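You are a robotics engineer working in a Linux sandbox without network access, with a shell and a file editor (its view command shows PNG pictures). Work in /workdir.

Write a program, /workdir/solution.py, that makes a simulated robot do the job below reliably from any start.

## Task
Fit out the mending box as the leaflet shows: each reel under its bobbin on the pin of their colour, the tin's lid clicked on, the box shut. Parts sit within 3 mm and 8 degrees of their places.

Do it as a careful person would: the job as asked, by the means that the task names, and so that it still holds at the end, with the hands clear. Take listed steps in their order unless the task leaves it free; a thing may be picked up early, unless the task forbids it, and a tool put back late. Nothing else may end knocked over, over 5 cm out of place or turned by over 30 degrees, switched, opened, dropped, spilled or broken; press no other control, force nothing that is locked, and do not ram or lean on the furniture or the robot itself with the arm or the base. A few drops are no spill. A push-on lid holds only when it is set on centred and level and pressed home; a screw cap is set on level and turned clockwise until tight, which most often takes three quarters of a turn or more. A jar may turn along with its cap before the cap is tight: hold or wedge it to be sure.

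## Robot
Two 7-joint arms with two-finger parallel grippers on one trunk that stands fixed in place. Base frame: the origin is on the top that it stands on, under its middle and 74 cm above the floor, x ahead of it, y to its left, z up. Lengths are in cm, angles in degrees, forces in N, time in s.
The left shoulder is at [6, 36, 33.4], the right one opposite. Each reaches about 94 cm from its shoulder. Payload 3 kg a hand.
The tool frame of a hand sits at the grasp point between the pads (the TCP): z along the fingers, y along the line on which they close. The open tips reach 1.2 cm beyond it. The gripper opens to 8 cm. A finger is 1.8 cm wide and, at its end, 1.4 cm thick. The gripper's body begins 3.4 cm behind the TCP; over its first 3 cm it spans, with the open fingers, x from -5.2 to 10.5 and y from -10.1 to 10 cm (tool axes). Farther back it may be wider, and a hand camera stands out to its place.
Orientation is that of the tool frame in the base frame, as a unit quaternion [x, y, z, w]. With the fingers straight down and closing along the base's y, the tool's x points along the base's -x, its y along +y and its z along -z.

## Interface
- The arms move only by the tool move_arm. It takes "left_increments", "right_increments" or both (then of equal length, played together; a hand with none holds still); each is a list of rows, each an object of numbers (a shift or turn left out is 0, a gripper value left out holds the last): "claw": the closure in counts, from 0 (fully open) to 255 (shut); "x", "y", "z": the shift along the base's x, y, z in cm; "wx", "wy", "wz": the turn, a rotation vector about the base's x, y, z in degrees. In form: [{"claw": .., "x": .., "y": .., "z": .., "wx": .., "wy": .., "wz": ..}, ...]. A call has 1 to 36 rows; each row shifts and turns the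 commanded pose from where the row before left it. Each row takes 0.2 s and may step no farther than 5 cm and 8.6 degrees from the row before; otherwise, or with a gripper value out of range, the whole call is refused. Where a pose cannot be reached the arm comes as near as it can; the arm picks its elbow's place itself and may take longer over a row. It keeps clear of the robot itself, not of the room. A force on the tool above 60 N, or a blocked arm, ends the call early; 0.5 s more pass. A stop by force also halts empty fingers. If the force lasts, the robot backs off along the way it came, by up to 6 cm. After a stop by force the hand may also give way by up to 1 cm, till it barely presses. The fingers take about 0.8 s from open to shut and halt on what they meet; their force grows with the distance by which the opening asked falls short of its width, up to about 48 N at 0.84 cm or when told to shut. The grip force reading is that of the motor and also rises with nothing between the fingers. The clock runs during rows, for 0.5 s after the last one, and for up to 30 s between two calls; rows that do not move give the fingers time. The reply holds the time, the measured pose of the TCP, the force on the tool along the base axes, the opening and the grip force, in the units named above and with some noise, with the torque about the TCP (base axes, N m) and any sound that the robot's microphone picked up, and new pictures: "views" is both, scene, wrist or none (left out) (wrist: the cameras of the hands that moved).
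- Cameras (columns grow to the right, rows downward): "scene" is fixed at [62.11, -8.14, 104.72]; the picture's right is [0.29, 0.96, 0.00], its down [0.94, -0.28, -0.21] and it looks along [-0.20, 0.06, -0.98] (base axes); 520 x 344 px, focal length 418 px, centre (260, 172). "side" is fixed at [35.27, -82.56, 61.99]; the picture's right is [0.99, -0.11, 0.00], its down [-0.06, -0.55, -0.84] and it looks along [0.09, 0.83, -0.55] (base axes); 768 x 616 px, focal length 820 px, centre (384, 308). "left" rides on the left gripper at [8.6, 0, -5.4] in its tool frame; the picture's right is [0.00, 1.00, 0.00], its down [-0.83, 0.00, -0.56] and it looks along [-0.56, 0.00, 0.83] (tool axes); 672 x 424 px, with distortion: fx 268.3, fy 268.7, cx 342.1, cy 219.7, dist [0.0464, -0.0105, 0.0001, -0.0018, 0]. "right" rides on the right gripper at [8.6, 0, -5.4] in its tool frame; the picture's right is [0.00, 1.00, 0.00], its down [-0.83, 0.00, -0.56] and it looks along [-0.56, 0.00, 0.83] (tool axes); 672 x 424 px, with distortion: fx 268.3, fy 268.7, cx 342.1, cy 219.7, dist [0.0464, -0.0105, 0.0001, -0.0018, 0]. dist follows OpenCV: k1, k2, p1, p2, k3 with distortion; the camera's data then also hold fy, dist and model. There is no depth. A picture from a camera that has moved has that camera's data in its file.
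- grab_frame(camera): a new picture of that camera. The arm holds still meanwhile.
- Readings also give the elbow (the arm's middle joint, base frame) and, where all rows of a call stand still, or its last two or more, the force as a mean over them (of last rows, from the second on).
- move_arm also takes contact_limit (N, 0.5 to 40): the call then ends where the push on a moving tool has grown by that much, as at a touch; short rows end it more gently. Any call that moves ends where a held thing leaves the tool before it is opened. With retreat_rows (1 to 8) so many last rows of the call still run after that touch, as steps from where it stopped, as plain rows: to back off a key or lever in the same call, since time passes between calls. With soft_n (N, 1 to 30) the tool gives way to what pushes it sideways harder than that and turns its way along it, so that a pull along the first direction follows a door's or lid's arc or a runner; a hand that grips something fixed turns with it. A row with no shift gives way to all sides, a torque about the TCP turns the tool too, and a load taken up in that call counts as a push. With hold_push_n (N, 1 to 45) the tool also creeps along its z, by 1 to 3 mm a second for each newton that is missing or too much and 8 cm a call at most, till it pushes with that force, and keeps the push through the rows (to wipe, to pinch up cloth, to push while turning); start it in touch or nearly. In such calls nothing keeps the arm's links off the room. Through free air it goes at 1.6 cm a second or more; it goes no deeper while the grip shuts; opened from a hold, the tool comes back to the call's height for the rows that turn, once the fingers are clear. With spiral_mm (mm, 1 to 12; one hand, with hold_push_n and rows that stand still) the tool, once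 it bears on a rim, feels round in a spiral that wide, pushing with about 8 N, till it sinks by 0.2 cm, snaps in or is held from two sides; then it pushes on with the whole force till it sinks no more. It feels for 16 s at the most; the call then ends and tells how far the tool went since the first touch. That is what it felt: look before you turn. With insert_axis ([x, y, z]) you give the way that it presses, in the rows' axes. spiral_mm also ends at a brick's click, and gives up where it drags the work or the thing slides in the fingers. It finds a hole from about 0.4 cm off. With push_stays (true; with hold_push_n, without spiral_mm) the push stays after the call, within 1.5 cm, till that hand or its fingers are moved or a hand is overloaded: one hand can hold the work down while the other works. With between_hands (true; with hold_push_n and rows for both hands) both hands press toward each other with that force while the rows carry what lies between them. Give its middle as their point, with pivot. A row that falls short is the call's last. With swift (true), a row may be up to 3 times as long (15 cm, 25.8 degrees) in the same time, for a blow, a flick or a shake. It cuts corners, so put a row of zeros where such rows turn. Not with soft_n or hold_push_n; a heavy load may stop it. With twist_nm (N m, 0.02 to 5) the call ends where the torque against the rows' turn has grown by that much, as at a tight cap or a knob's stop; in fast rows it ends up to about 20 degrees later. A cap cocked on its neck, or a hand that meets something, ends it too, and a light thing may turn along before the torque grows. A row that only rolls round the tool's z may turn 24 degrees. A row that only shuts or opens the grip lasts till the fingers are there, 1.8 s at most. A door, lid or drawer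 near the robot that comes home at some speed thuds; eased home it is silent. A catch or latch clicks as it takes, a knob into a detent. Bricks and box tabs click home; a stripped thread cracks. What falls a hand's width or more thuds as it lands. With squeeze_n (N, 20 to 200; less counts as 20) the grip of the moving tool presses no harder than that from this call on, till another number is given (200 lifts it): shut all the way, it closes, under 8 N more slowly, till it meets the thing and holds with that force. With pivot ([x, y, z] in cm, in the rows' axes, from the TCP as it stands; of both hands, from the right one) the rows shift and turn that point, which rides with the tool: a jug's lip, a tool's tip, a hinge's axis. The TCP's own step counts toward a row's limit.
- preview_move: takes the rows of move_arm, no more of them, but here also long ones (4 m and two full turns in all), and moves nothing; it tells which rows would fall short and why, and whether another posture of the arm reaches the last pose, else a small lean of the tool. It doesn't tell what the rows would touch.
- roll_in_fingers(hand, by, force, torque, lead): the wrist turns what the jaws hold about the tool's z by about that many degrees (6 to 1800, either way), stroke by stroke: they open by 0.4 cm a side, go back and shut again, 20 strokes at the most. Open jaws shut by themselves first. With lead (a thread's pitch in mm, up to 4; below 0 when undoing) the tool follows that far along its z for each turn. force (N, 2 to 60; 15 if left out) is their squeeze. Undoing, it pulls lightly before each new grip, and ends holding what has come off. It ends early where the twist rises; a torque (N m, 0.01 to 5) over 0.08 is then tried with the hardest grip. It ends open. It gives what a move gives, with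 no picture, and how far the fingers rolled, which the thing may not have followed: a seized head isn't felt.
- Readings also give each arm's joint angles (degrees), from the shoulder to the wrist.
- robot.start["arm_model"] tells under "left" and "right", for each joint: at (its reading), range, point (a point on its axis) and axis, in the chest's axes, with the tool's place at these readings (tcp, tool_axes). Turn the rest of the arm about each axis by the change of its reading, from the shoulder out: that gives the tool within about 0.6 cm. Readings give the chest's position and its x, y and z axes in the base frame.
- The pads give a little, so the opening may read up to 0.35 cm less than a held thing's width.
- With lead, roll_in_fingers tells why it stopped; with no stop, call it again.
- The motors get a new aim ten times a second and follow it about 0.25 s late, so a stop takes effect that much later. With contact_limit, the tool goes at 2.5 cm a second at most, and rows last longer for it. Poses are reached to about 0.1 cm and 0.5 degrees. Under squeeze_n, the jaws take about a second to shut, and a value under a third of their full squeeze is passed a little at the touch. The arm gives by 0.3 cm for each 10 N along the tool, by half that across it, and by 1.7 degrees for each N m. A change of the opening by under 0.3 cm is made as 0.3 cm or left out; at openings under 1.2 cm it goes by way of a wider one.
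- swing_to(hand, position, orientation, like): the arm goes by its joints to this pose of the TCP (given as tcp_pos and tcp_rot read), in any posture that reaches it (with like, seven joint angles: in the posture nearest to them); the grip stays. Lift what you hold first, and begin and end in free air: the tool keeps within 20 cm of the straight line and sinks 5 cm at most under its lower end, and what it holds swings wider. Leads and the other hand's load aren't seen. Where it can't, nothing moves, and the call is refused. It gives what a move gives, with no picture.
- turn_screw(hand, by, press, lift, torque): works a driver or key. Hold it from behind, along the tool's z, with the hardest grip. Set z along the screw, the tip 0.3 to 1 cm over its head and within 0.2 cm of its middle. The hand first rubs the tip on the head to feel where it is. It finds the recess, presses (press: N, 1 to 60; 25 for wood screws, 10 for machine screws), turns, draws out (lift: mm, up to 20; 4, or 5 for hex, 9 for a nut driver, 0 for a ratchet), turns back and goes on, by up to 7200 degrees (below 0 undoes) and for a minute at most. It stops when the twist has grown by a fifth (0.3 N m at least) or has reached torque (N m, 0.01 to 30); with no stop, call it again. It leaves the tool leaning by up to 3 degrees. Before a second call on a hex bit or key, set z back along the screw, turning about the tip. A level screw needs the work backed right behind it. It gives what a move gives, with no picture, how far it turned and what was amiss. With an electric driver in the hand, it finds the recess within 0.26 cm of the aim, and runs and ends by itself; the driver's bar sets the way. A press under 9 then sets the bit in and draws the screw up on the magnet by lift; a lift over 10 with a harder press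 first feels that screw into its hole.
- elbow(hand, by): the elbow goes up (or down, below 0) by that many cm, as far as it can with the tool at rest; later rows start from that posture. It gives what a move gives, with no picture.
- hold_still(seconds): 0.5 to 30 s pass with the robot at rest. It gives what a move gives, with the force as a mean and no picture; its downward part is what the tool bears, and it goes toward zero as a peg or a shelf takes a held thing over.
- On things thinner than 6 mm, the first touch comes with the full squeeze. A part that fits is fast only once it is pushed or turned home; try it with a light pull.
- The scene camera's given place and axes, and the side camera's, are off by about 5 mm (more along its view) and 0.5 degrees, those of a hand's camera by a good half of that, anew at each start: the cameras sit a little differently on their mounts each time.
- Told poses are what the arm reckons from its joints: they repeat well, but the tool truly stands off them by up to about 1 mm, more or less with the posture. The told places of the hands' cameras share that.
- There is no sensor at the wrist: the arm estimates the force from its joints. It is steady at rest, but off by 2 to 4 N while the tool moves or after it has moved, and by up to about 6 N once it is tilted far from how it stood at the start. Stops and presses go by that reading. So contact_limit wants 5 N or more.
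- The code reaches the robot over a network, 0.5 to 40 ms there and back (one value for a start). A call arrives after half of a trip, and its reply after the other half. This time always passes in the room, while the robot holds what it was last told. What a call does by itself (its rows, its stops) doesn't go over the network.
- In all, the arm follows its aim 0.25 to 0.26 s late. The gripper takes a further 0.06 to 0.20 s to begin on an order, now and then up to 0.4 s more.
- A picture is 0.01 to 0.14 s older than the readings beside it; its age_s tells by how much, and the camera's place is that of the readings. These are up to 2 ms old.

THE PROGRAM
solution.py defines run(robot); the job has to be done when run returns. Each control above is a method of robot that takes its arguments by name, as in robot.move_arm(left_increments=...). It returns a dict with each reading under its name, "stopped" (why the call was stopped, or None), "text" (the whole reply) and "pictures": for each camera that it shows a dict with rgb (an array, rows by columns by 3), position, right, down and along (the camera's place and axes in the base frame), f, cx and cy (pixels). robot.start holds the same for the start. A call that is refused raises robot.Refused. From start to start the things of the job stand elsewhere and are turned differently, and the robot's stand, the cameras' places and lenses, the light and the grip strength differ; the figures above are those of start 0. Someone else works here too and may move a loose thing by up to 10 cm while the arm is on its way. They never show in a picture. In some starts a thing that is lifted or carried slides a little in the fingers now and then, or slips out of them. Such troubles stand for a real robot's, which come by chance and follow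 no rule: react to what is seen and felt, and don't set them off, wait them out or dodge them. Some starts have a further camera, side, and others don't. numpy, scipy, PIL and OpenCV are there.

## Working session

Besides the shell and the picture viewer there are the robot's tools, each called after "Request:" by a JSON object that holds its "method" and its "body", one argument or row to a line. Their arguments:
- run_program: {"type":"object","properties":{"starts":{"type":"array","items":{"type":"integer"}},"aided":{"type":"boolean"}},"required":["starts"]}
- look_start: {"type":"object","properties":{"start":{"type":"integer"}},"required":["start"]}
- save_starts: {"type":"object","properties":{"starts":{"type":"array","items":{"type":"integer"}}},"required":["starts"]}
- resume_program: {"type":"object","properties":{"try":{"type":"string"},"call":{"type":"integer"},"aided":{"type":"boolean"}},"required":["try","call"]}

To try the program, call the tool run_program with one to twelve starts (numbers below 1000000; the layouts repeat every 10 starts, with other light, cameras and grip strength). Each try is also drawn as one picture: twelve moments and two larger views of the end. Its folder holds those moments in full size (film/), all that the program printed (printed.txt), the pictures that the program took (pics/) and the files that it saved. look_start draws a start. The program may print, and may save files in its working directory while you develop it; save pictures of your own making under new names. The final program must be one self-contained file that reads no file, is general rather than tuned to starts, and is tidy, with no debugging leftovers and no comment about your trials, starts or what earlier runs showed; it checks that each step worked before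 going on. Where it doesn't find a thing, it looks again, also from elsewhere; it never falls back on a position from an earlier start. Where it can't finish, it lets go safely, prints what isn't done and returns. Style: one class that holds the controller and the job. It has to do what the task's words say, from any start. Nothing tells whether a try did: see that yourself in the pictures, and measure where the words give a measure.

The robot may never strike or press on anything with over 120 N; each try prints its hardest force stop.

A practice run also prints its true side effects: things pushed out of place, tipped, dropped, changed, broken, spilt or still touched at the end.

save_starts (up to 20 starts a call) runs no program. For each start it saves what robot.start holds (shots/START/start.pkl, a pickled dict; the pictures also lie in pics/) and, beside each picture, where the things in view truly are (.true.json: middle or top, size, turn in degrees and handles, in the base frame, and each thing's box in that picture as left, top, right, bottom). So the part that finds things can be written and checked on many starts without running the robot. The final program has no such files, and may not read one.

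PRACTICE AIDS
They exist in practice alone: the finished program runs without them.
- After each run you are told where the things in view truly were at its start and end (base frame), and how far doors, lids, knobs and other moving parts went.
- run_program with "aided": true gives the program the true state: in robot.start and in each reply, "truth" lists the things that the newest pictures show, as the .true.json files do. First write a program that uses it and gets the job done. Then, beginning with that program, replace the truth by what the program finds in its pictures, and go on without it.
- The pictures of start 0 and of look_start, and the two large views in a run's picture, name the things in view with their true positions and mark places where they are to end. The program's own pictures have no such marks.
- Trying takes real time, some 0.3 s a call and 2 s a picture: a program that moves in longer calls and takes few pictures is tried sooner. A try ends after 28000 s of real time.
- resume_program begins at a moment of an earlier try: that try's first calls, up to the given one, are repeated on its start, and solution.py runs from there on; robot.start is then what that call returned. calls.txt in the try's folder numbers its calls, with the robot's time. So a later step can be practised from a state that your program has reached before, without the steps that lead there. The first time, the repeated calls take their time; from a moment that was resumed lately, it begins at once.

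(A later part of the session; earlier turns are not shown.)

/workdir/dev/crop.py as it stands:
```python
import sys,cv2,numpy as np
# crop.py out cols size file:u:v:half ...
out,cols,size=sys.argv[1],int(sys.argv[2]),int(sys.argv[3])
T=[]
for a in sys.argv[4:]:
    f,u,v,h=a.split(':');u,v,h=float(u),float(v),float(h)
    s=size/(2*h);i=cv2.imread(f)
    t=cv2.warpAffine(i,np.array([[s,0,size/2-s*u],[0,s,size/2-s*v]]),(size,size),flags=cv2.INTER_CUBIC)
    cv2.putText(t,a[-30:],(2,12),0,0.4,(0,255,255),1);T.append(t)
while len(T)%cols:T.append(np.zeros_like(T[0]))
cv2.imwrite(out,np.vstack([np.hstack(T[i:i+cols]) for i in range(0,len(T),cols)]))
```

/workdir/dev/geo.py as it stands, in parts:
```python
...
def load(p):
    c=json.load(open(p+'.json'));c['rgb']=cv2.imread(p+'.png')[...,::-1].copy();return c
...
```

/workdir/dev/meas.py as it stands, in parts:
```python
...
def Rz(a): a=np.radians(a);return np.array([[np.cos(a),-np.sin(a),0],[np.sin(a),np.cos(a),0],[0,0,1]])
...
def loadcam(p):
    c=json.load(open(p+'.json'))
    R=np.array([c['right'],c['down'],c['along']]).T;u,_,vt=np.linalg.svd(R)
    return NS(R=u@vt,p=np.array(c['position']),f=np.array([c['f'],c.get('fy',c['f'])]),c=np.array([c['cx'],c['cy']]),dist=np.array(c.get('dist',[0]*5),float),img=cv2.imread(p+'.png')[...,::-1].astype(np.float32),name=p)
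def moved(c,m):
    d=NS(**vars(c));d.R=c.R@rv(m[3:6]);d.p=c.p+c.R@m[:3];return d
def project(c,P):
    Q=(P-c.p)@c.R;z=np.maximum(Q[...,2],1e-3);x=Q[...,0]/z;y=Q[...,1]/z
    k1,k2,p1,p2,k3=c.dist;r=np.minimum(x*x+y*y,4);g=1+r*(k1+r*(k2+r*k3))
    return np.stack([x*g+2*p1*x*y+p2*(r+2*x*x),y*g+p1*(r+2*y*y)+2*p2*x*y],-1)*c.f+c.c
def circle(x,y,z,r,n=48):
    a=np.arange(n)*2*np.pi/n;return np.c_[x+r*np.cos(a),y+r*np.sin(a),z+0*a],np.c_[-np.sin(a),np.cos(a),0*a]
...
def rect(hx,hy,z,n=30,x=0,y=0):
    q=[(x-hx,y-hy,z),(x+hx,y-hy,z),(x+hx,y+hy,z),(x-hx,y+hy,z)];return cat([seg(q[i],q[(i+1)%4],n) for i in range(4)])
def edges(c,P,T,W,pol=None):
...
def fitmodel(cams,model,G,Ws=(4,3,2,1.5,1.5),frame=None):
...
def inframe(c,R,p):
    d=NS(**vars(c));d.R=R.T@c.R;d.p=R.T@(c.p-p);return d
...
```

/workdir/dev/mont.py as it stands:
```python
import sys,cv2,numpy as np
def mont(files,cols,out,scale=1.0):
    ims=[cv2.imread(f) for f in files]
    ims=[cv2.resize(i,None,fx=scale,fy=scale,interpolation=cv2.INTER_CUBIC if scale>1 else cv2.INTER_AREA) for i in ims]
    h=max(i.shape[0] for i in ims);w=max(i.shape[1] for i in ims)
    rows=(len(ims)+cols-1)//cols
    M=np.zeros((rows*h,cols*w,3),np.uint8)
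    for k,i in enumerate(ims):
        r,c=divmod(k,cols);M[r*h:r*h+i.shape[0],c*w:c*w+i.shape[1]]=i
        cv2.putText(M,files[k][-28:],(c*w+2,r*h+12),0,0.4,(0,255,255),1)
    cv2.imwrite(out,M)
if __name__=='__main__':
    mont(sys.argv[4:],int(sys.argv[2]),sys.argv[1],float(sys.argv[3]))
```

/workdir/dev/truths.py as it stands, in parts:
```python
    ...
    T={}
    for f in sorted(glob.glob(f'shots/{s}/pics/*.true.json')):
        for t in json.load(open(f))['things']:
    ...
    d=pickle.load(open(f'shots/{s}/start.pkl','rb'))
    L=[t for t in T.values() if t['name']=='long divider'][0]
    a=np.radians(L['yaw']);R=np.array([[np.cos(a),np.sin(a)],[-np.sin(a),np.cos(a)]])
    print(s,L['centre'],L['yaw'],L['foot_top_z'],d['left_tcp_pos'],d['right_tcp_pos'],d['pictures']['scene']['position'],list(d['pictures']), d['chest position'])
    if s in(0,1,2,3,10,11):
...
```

View /workdir/dev/a.png

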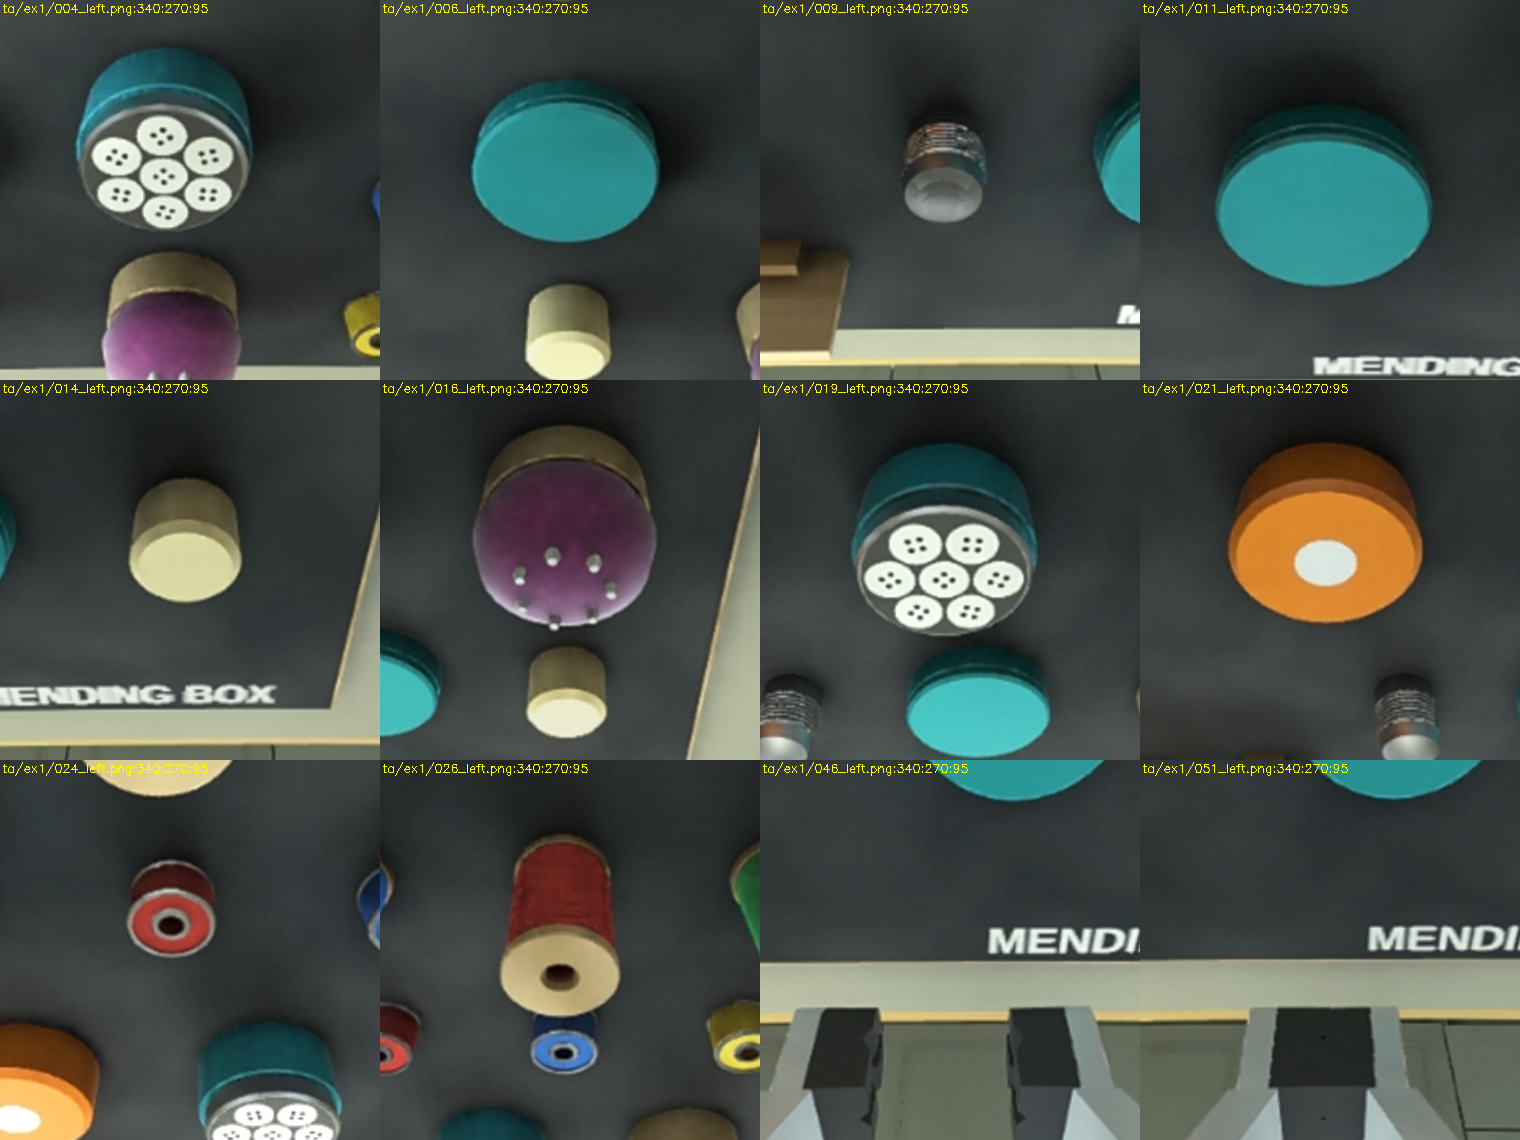

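```bash
cd /workdir; cat > dev/parts.py <<'E'
import sys;sys.path.insert(0,'dev')
from meas import *
import pickle,glob
np.set_printoptions(precision=3,suppress=True)
g,m,C0=pickle.load(open('dev/box0.pkl','rb'))
F=(Rz(g['yaw']),np.array([g['x'],g['y'],0.88]))
L=lambda p:inframe(moved(loadcam(p),m),*F)
C={int(p[-12:-9]):L(p[:-4]) for p in sorted(glob.glob('data/ex1/*left.png'))[1:15]}
C.update({100+n:L(f'data/ex0/{n:03d}_left') for n in(17,18,20)})
A=list(C.values())
def near(x,y,d=19): return [c for c in A if np.linalg.norm(c.p-[x,y,1])<d]
if __name__=='__main__':
  top=lambda g:circle(g.x,g.y,g.z,g.r)+(np.ones(48),)
  for n,x,y,z,r in [('reel',29.45,6.55,3.6,1.22),('reel',23.75,6.55,3.6,1.22),('bob',23.75,.6,1.2,1.03),('tape',19.08,-6.4,1.8,2.05),('tapew',19.08,-6.4,1.8,.7),('wax',34.09,-13.9,1.8,1.1),('tinlid',27.3,-13.9,.8,2.1),('tin',26.54,-6.4,2.3,.55),('thimble',21.58,-13.95,2.2,.8)]:
    print(n,end=' ');fitmodel(near(x,y),top,dict(x=x,y=y,z=z,r=r),Ws=(5,4,3,2,1.5,1.5))
  D=[L(f'data/ex0/{n:03d}_left') for n in(15,16)]
  print('knob',end=' ');fitmodel(D,top,dict(x=-27,y=-4.75,z=5.2,r=1.1),Ws=(6,4,3,2,1.5))
  print('lid',end=' ');fitmodel(D,lambda g:rect(g.hx,g.hy,g.z,30,g.x,g.y),dict(x=-27,y=-4.75,z=3.1,hx=8.2,hy=12.7),Ws=(8,6,4,3,2,1.5))
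  D=[inframe(C0[k],*F) for k in(4,5,7,8,10,11,14)]
  print('div',end=' ');fitmodel(D,lambda g:rect(g.hx,g.hy,g.z,30,g.x,g.y)+(np.ones(120),),dict(x=0,y=-12.95,z=3,hx=11.95,hy=.2),Ws=(3,2,1.5))
E
python3 dev/parts.py
```

```text
reel {'x': 29.359, 'y': 6.483, 'z': 3.652, 'r': 1.247} 232 0.31
reel {'x': 23.67, 'y': 6.47, 'z': 3.674, 'r': 1.242} 233 0.43
bob {'x': 23.666, 'y': 0.499, 'z': 1.239, 'r': 1.048} 486 0.33
tape {'x': 18.981, 'y': -6.497, 'z': 1.693, 'r': 2.201} 371 0.31
tapew {'x': 18.987, 'y': -6.498, 'z': 1.911, 'r': 0.702} 436 0.25
wax {'x': 33.965, 'y': -13.998, 'z': 1.875, 'r': 1.055} 187 0.13
tinlid {'x': 27.471, 'y': -13.991, 'z': 1.036, 'r': 2.249} 416 0.22
tin {'x': 26.471, 'y': -6.505, 'z': 2.417, 'r': 0.546} 628 0.22
thimble {'x': 21.481, 'y': -13.986, 'z': 2.088, 'r': 0.851} 388 0.25
knob {'x': -26.993, 'y': -4.971, 'z': 5.377, 'r': 1.498} 99 0.13
lid {'x': -26.998, 'y': -4.96, 'z': 3.209, 'hx': 8.286, 'hy': 12.825} 190 0.14
div {'x': -0.004, 'y': -13.005, 'z': 3.065, 'hx': 11.843, 'hy': 0.215} 501 0.15
```

```bash
cd /workdir; cat > dev/prof.py <<'E'
import sys;sys.path.insert(0,'dev')
from parts import *
from scipy.ndimage import maximum_filter
D=[L(f'data/ex0/{n:03d}_left') for n in(15,16)]
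tiles=[]
for n,x,y,z,r,H in [('reel',29.36,6.48,3.6,1.25,4),('bob',23.67,.5,1.17,1.05,1.6),('tape',18.98,-6.5,1.84,.7,2.2),('wax',33.97,-14,1.8,1.05,2.2),('tinlid',27.47,-14,.98,2.25,1.4),('tin',26.47,-6.5,2.35,.55,2.8),('thimble',21.48,-14,2.02,.85,2.6),('cush',33.97,-6.5,None,0,3.8),('knob',-27,-4.97,5.31,1.5,6)]:
    cs=[]
    for c in (near(x,y,20) if n!='knob' else D):
        c=inframe(c,np.eye(3),np.array([x,y,0.06]))
        uv=project(c,np.array([0,0,H/2.]))
        if not(50<uv[1]<275 and 60<uv[0]<610):continue
        if z is not None:
            P,T=circle(0,0,z,r)
            for W in(2,1.5):
                e,nn,ok=edges(c,P,T,W,np.ones(48))
                d=least_squares(lambda d:((project(c,P+[d[0],d[1],0])-e)*nn).sum(1)[ok],[0,0],loss='cauchy',f_scale=.3).x
                c=inframe(c,np.eye(3),np.r_[d,0])
        cs.append(c)
    z0=-.2 if n!='knob' else 2.8
    rs=np.arange(.1,2.5,.0125);zs=np.arange(z0,z0+4.1,.0125);acc=np.zeros((len(zs),len(rs)))
    RR,ZZ=np.meshgrid(rs,zs)
    for c in cs:
        gx=cv2.Scharr(c.img,-1,1,0)/32;gy=cv2.Scharr(c.img,-1,0,1)/32;a0=np.arctan2(c.p[1],c.p[0])
        for a in a0+np.radians(np.arange(-100,101,10)):
            P=np.stack([RR*np.cos(a),RR*np.sin(a),ZZ],-1);uv=project(c,P);t=project(c,P+.01*np.array([-np.sin(a),np.cos(a),0]))-uv;t/=np.linalg.norm(t,axis=-1,keepdims=True)
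            uv=uv.astype(np.float32);s=lambda im:cv2.remap(im,uv[...,0],uv[...,1],cv2.INTER_CUBIC)
            acc+=np.sqrt(np.linalg.norm(-s(gx)*t[...,1:]+s(gy)*t[...,:1],axis=-1))
    acc/=len(cs)*21
    pk=np.argwhere((acc==maximum_filter(acc,13))&(acc>1.9));pk=sorted(pk,key=lambda p:-acc[tuple(p)])[:10]
    print(n,len(cs),[(round(float(rs[j]),2),round(float(zs[i]),2),round(float(acc[i,j]),1)) for i,j in pk])
    t=cv2.applyColorMap((acc[::-1]/acc.max()*255).astype(np.uint8),cv2.COLORMAP_INFERNO);cv2.putText(t,n,(2,12),0,.5,(255,255,255));tiles.append(t)
tiles.append(0*t)
cv2.imwrite('dev/a.png',np.vstack([np.hstack(tiles[:5]),np.hstack(tiles[5:])]))
E
python3 dev/prof.py; python3 dev/crop.py dev/b.png 2 480 data/ex1/051_left.png:336:360:90 data/ex1/014_left.png:150:360:110
```

```text
reel 5 [(0.3, 3.48, 9.5), (0.4, 3.64, 8.5), (1.26, 3.4, 7.5), (1.25, 3.6, 7.3), (1.26, 0.18, 6.9), (1.26, 0.51, 5.7), (1.24, 1.16, 3.9), (1.24, 2.75, 3.8), (1.22, 1.79, 3.8), (1.22, 2.08, 3.8)]
bob 8 [(0.3, 1.23, 10.0), (1.04, 1.14, 8.1), (0.91, 1.23, 6.9), (0.44, 1.15, 6.5), (1.05, 0.04, 5.5), (0.1, 1.64, 4.3), (0.77, 1.81, 4.3), (0.1, -0.11, 4.2), (0.1, 2.18, 4.2), (0.22, 0.28, 3.9)]
tape 7 [(0.7, 1.83, 8.9), (2.2, 1.63, 6.3), (2.0, 1.83, 4.6), (2.21, 0.25, 4.5), (2.11, 1.99, 4.0), (0.1, 2.63, 2.6), (0.1, 2.45, 2.5), (0.62, -0.02, 2.5), (0.11, 3.75, 2.4), (0.1, 3.55, 2.3)]
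wax 3 [(1.26, 1.6, 8.7), (1.1, 1.85, 6.3), (1.27, 0.13, 6.0), (0.44, 1.04, 4.1), (0.21, 3.0, 3.8), (0.1, 2.94, 3.8), (1.29, 0.93, 3.8), (0.1, 2.4, 3.6), (0.4, 3.11, 3.6), (0.1, 0.61, 3.6)]
tinlid 6 [(2.24, 0.96, 6.6), (2.17, 1.13, 6.0), (2.29, 0.7, 5.1), (2.27, 0.14, 3.9), (2.04, 0.39, 3.7), (0.1, 2.68, 2.8), (0.1, 2.91, 2.6), (0.1, 3.86, 2.2), (0.97, 3.26, 2.1), (0.46, 3.2, 2.0)]
tin 12 [(0.55, 2.35, 11.1), (0.11, 2.36, 7.6), (0.22, 2.35, 7.1), (1.95, 2.23, 6.6), (1.81, 2.31, 6.0), (0.1, 0.99, 5.5), (2.1, 1.65, 5.4), (0.1, 2.9, 5.3), (0.1, 1.85, 5.2), (0.4, 3.2, 5.2)]
thimble 5 [(0.85, 2.03, 7.9), (0.9, 1.58, 5.4), (0.96, 0.65, 5.0), (0.67, 1.19, 4.3), (0.56, 0.09, 4.1), (0.65, 0.2, 4.0), (0.1, 0.48, 3.8), (0.32, -0.2, 3.8), (0.1, 0.61, 3.7), (0.3, 1.34, 3.5)]
cush 5 [(2.19, 1.8, 4.8), (2.16, 1.93, 4.8), (2.1, 0.09, 4.5), (0.94, 3.61, 3.8), (0.85, 3.45, 3.7), (1.07, 3.61, 3.3), (1.12, 3.35, 3.3), (0.87, 3.19, 3.0), (1.77, 0.83, 2.9), (1.91, 2.83, 2.8)]
knob 2 [(1.5, 5.31, 6.2), (1.19, 5.59, 5.5), (1.51, 4.23, 5.4), (1.3, 5.79, 5.0), (1.21, 3.68, 4.0), (1.26, 4.91, 3.9), (0.77, 2.98, 3.8), (0.1, 4.09, 3.7), (0.14, 3.26, 3.6), (0.51, 4.61, 3.1)]
```

View /workdir/dev/a.png

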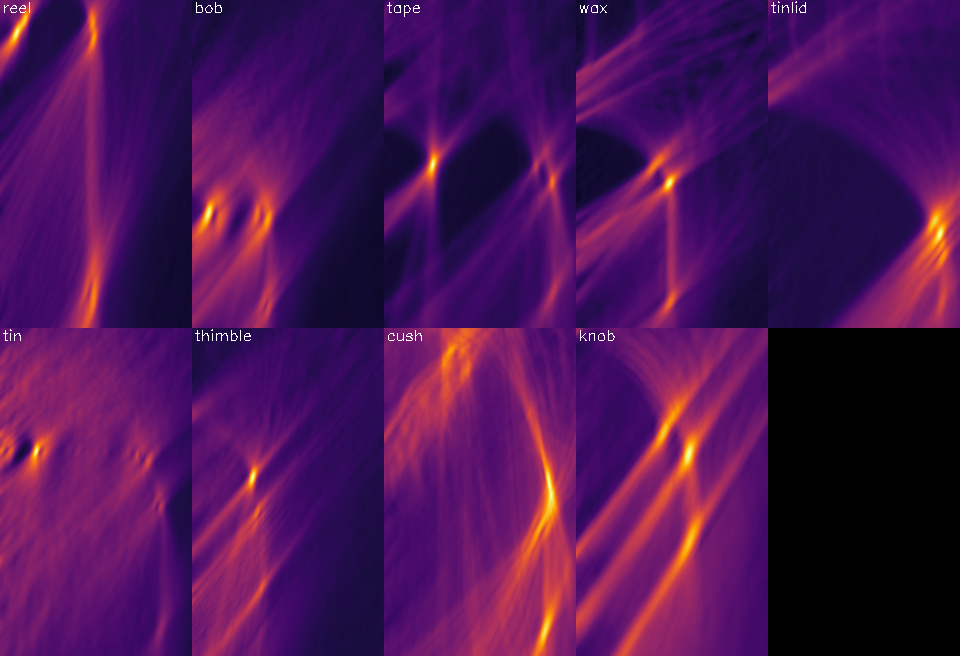

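View /workdir/dev/b.png

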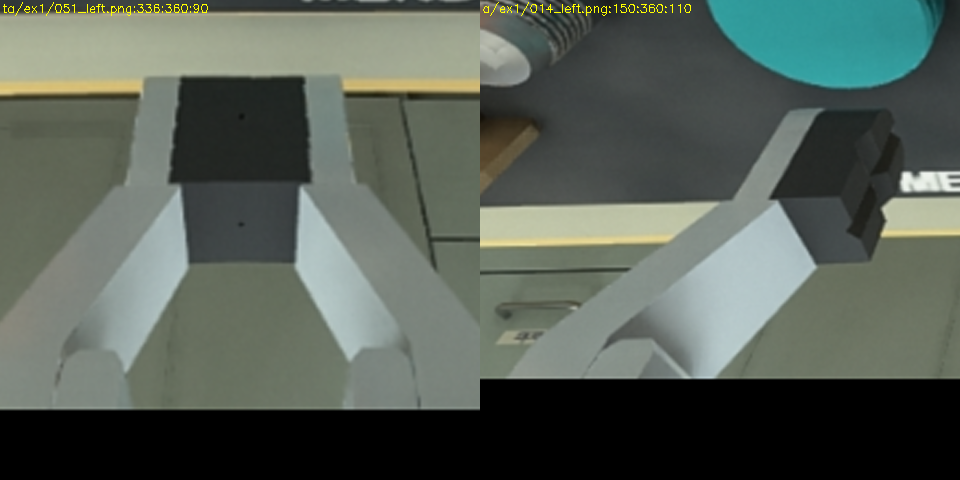

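```bash
cd /workdir; python3 - <<'E'
import sys;sys.path.insert(0,'dev')
from meas import *
import glob
T=[]
for s in (10,11,2,3,4,5,6,7,8,9):
    L=[t for f in glob.glob(f'shots/{s}/pics/*.true.json') for t in json.load(open(f))['things'] if t['name']=='long divider'][0]
    R=Rz(L['yaw']);o=np.r_[L['centre'][:2],L['foot_top_z'][0]]+R@[0,13,0]
    c=inframe(loadcam(f'shots/{s}/pics/000_scene'),R,o)
    X,Y=np.meshgrid(np.arange(-50,50,.2),np.arange(35,-30,-.2))
    uv=project(c,np.stack([X,Y,0*X-.3],-1)).astype(np.float32)
    im=cv2.remap(c.img,uv[...,0],uv[...,1],cv2.INTER_CUBIC).clip(0,255).astype(np.uint8)[...,::-1].copy()
    for y in(10,15,20): im[int((35-y)*5),::4]=(0,0,255)
    for x in range(-40,50,10): im[::4,int((x+50)*5)]=(0,255,0)
    cv2.putText(im,str(s),(2,15),0,.6,(0,255,255),2);T.append(im)
T+=[0*im]*2
cv2.imwrite('dev/a.png',np.vstack([np.hstack(T[i:i+3]) for i in range(0,12,3)]))
E
```

```text
(no output)
```

View /workdir/dev/a.png

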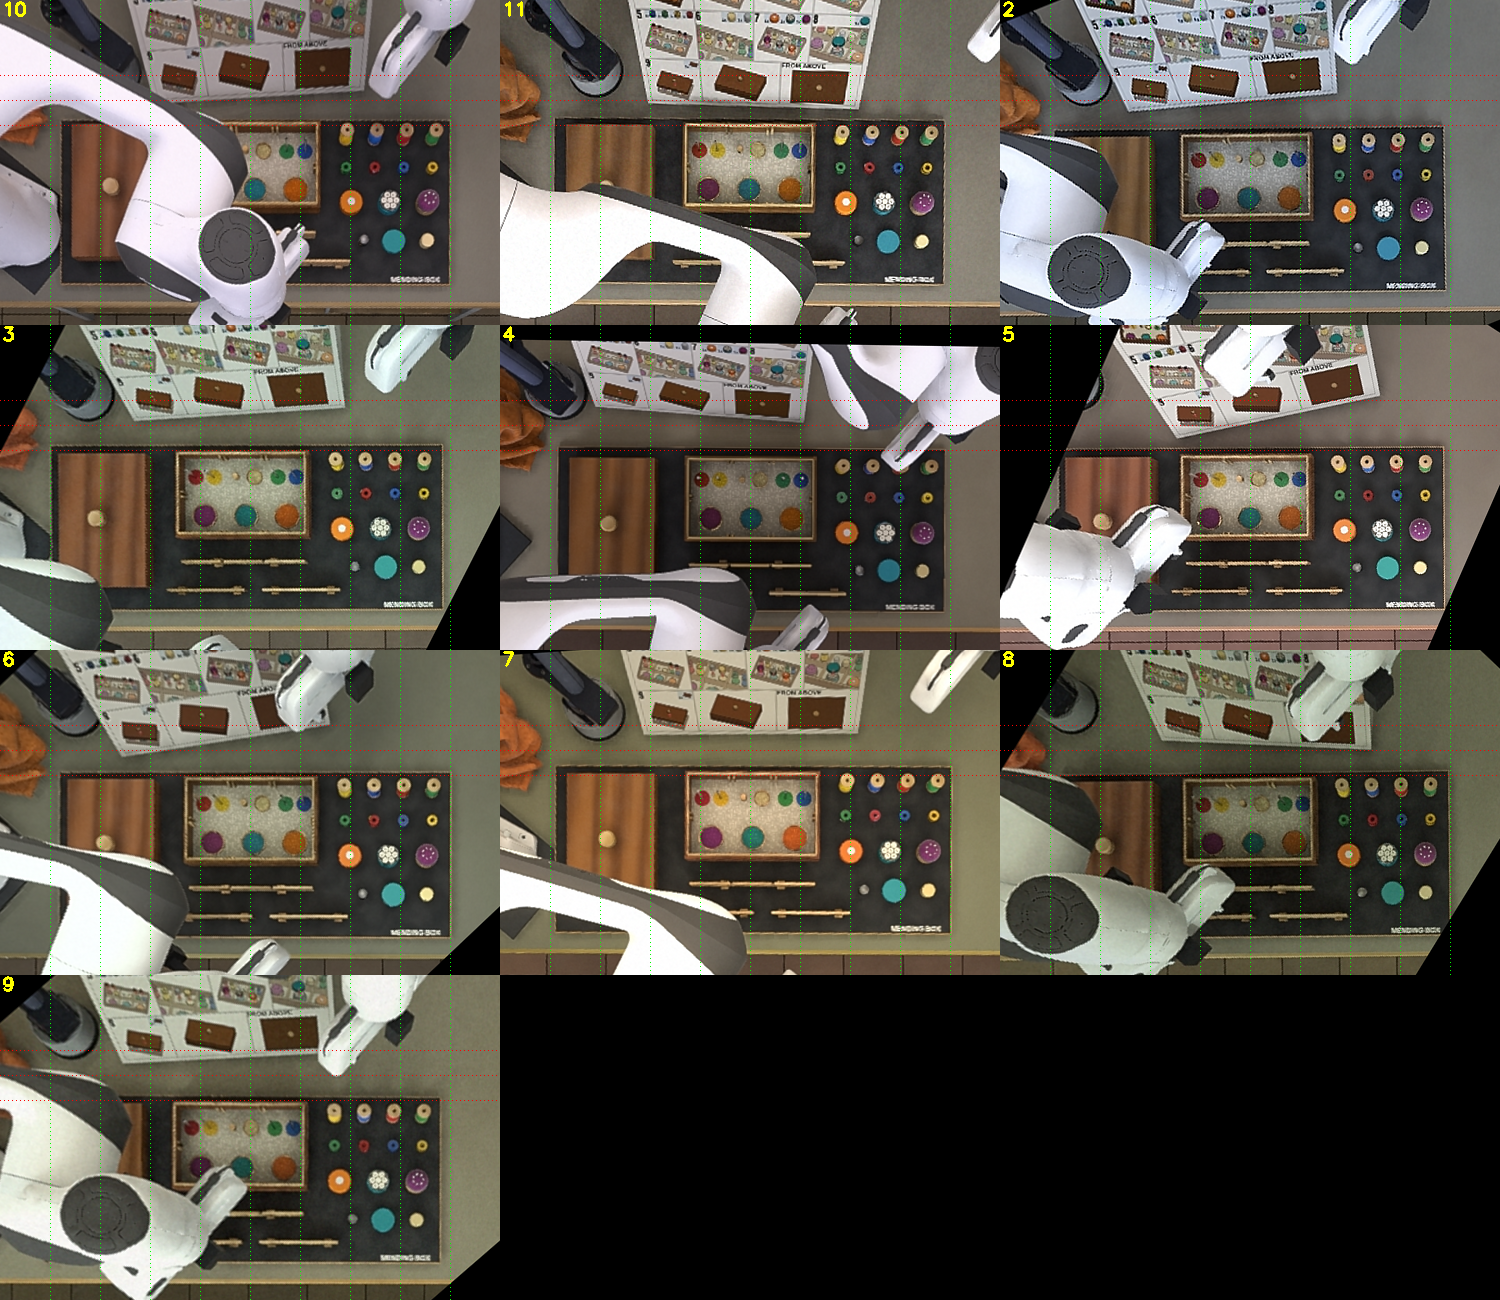

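```bash
cd /workdir; python3 - <<'E'
import sys;sys.path.insert(0,'dev')
from meas import *
import glob,colorsys
pts={'mat':(22.5,-2.5,0),'floor':(4,0,.5),'lid':(-24,0,3.15),'tape':(20.4,-6.5,1.8),'tinlid':(27.5,-14,1),'cush':(34,-6.5,2),'wax':(34,-14,1.8),'seatP':(-8.1,-3.85,.5),'seatT':(0,-3.85,.5),'seatO':(8.1,-3.85,.5),'reeltop':(24.5,6.5,3.6),'rY':(18,6.5,1.2),'rB':(23.7,6.5,1.2),'rR':(29.4,6.5,1.2),'rG':(35.1,6.5,1.2),'div':(7,-13,1.5)}
for cam in('side','left'):
  S={k:[] for k in pts}
  for s in range(20):
    L=[t for f in glob.glob(f'shots/{s}/pics/*.true.json') for t in json.load(open(f))['things'] if t['name']=='long divider'][0]
    R=Rz(L['yaw']);o=np.r_[L['centre'][:2],L['foot_top_z'][0]]+R@[0,13,0]
    c=inframe(loadcam(f'shots/{s}/pics/000_{cam}'),R,o)
    for k,p in pts.items():
        u,v=project(c,np.array(p,float)).round().astype(int)
        if 3<u<c.img.shape[1]-3 and 3<v<c.img.shape[0]-3:
            h,sa,va=colorsys.rgb_to_hsv(*np.median(c.img[v-1:v+2,u-1:u+2].reshape(-1,3),0)/255);S[k].append((h*360,sa,va))
  for k,v in S.items():
    if len(v)>3:
        v=np.array(v)
        if k in('rR',):v[:,0]=(v[:,0]+180)%360-180
        print(cam,k,len(v),'h',np.percentile(v[:,0],[0,10,50,90,100]).round(),'s',np.percentile(v[:,1],[0,10,50,100]).round(2),'v',np.percentile(v[:,2],[0,50,100]).round(2))
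E
python3 dev/mont.py dev/a.png 3 0.75 shots/{3,8,12,14,16}/pics/000_right.png data/ex0/002_scene.png
```

```text
side mat 20 h [  0.  19.  97. 316. 330.] s [0.03 0.06 0.09 0.72] v [0.18 0.24 0.98]
side floor 20 h [ 14.  27.  38.  79. 106.] s [0.07 0.09 0.15 0.24] v [0.66 0.78 0.95]
side lid 20 h [14. 19. 23. 29. 33.] s [0.4  0.49 0.55 0.64] v [0.36 0.5  0.78]
side tape 20 h [19. 21. 28. 32. 37.] s [0.19 0.53 0.7  0.87] v [0.33 0.91 1.  ]
side tinlid 20 h [172. 173. 181. 190. 196.] s [0.58 0.61 0.64 0.73] v [0.54 0.7  0.87]
side cush 20 h [ 72. 306. 316. 324. 330.] s [0.08 0.26 0.48 0.61] v [0.24 0.53 0.79]
side wax 20 h [27. 36. 50. 68. 79.] s [0.05 0.11 0.23 0.4 ] v [0.32 0.93 1.  ]
side seatP 20 h [ 32. 313. 329. 340. 355.] s [0.24 0.35 0.44 0.55] v [0.27 0.37 0.87]
side seatT 20 h [ 35. 166. 176. 187. 194.] s [0.14 0.33 0.45 0.63] v [0.28 0.41 0.82]
side seatO 20 h [16. 20. 25. 27. 34.] s [0.35 0.59 0.7  0.88] v [0.47 0.59 0.89]
side reeltop 20 h [ 15.  27.  35.  47. 210.] s [0.1  0.25 0.35 0.6 ] v [0.27 0.72 0.91]
side rY 20 h [35. 42. 47. 51. 53.] s [0.47 0.68 0.79 0.85] v [0.4  0.75 0.99]
side rB 20 h [ 15. 211. 216. 220. 220.] s [0.26 0.66 0.73 0.8 ] v [0.31 0.63 0.82]
side rR 20 h [-8. -4.  1.  7. 27.] s [0.54 0.66 0.72 0.86] v [0.36 0.62 0.89]
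side rG 20 h [ 31.  93. 134. 141. 144.] s [0.14 0.44 0.56 0.62] v [0.16 0.51 0.74]
side div 20 h [22. 28. 35. 43. 47.] s [0.19 0.31 0.38 0.63] v [0.23 0.6  0.78]
left mat 20 h [  0.   0.  38. 211. 340.] s [0.   0.04 0.07 0.16] v [0.22 0.3  0.35]
left floor 9 h [ 24.  31.  51. 140. 340.] s [0.01 0.05 0.15 0.24] v [0.73 0.84 1.  ]
left tape 20 h [27. 29. 33. 39. 41.] s [0.41 0.48 0.6  0.78] v [0.84 0.97 1.  ]
left tinlid 20 h [173. 174. 181. 188. 192.] s [0.54 0.6  0.66 0.71] v [0.68 0.81 0.98]
left cush 20 h [306. 318. 323. 330. 332.] s [0.34 0.41 0.45 0.59] v [0.38 0.55 0.69]
left wax 20 h [ 38.  41.  58.  77. 127.] s [0.02 0.04 0.12 0.29] v [0.82 0.95 1.  ]
left seatT 9 h [171. 171. 177. 185. 189.] s [0.46 0.47 0.52 0.6 ] v [0.35 0.42 0.56]
left seatO 17 h [18. 22. 24. 27. 30.] s [0.67 0.71 0.76 0.85] v [0.53 0.8  0.95]
left reeltop 20 h [26. 28. 39. 48. 53.] s [0.24 0.29 0.34 0.43] v [0.57 0.88 0.99]
left rY 18 h [25. 30. 45. 53. 54.] s [0.22 0.23 0.3  0.8 ] v [0.48 0.91 1.  ]
left rB 20 h [ 26.  29.  40. 213. 247.] s [0.12 0.25 0.35 0.57] v [0.35 0.86 1.  ]
left rR 20 h [-5.  3. 33. 40. 44.] s [0.3  0.36 0.43 0.74] v [0.36 0.8  1.  ]
left rG 20 h [ 33.  36.  51. 130. 140.] s [0.25 0.32 0.37 0.62] v [0.31 0.67 1.  ]
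left div 18 h [23. 25. 29. 35. 36.] s [0.49 0.51 0.58 0.64] v [0.22 0.33 0.45]
```

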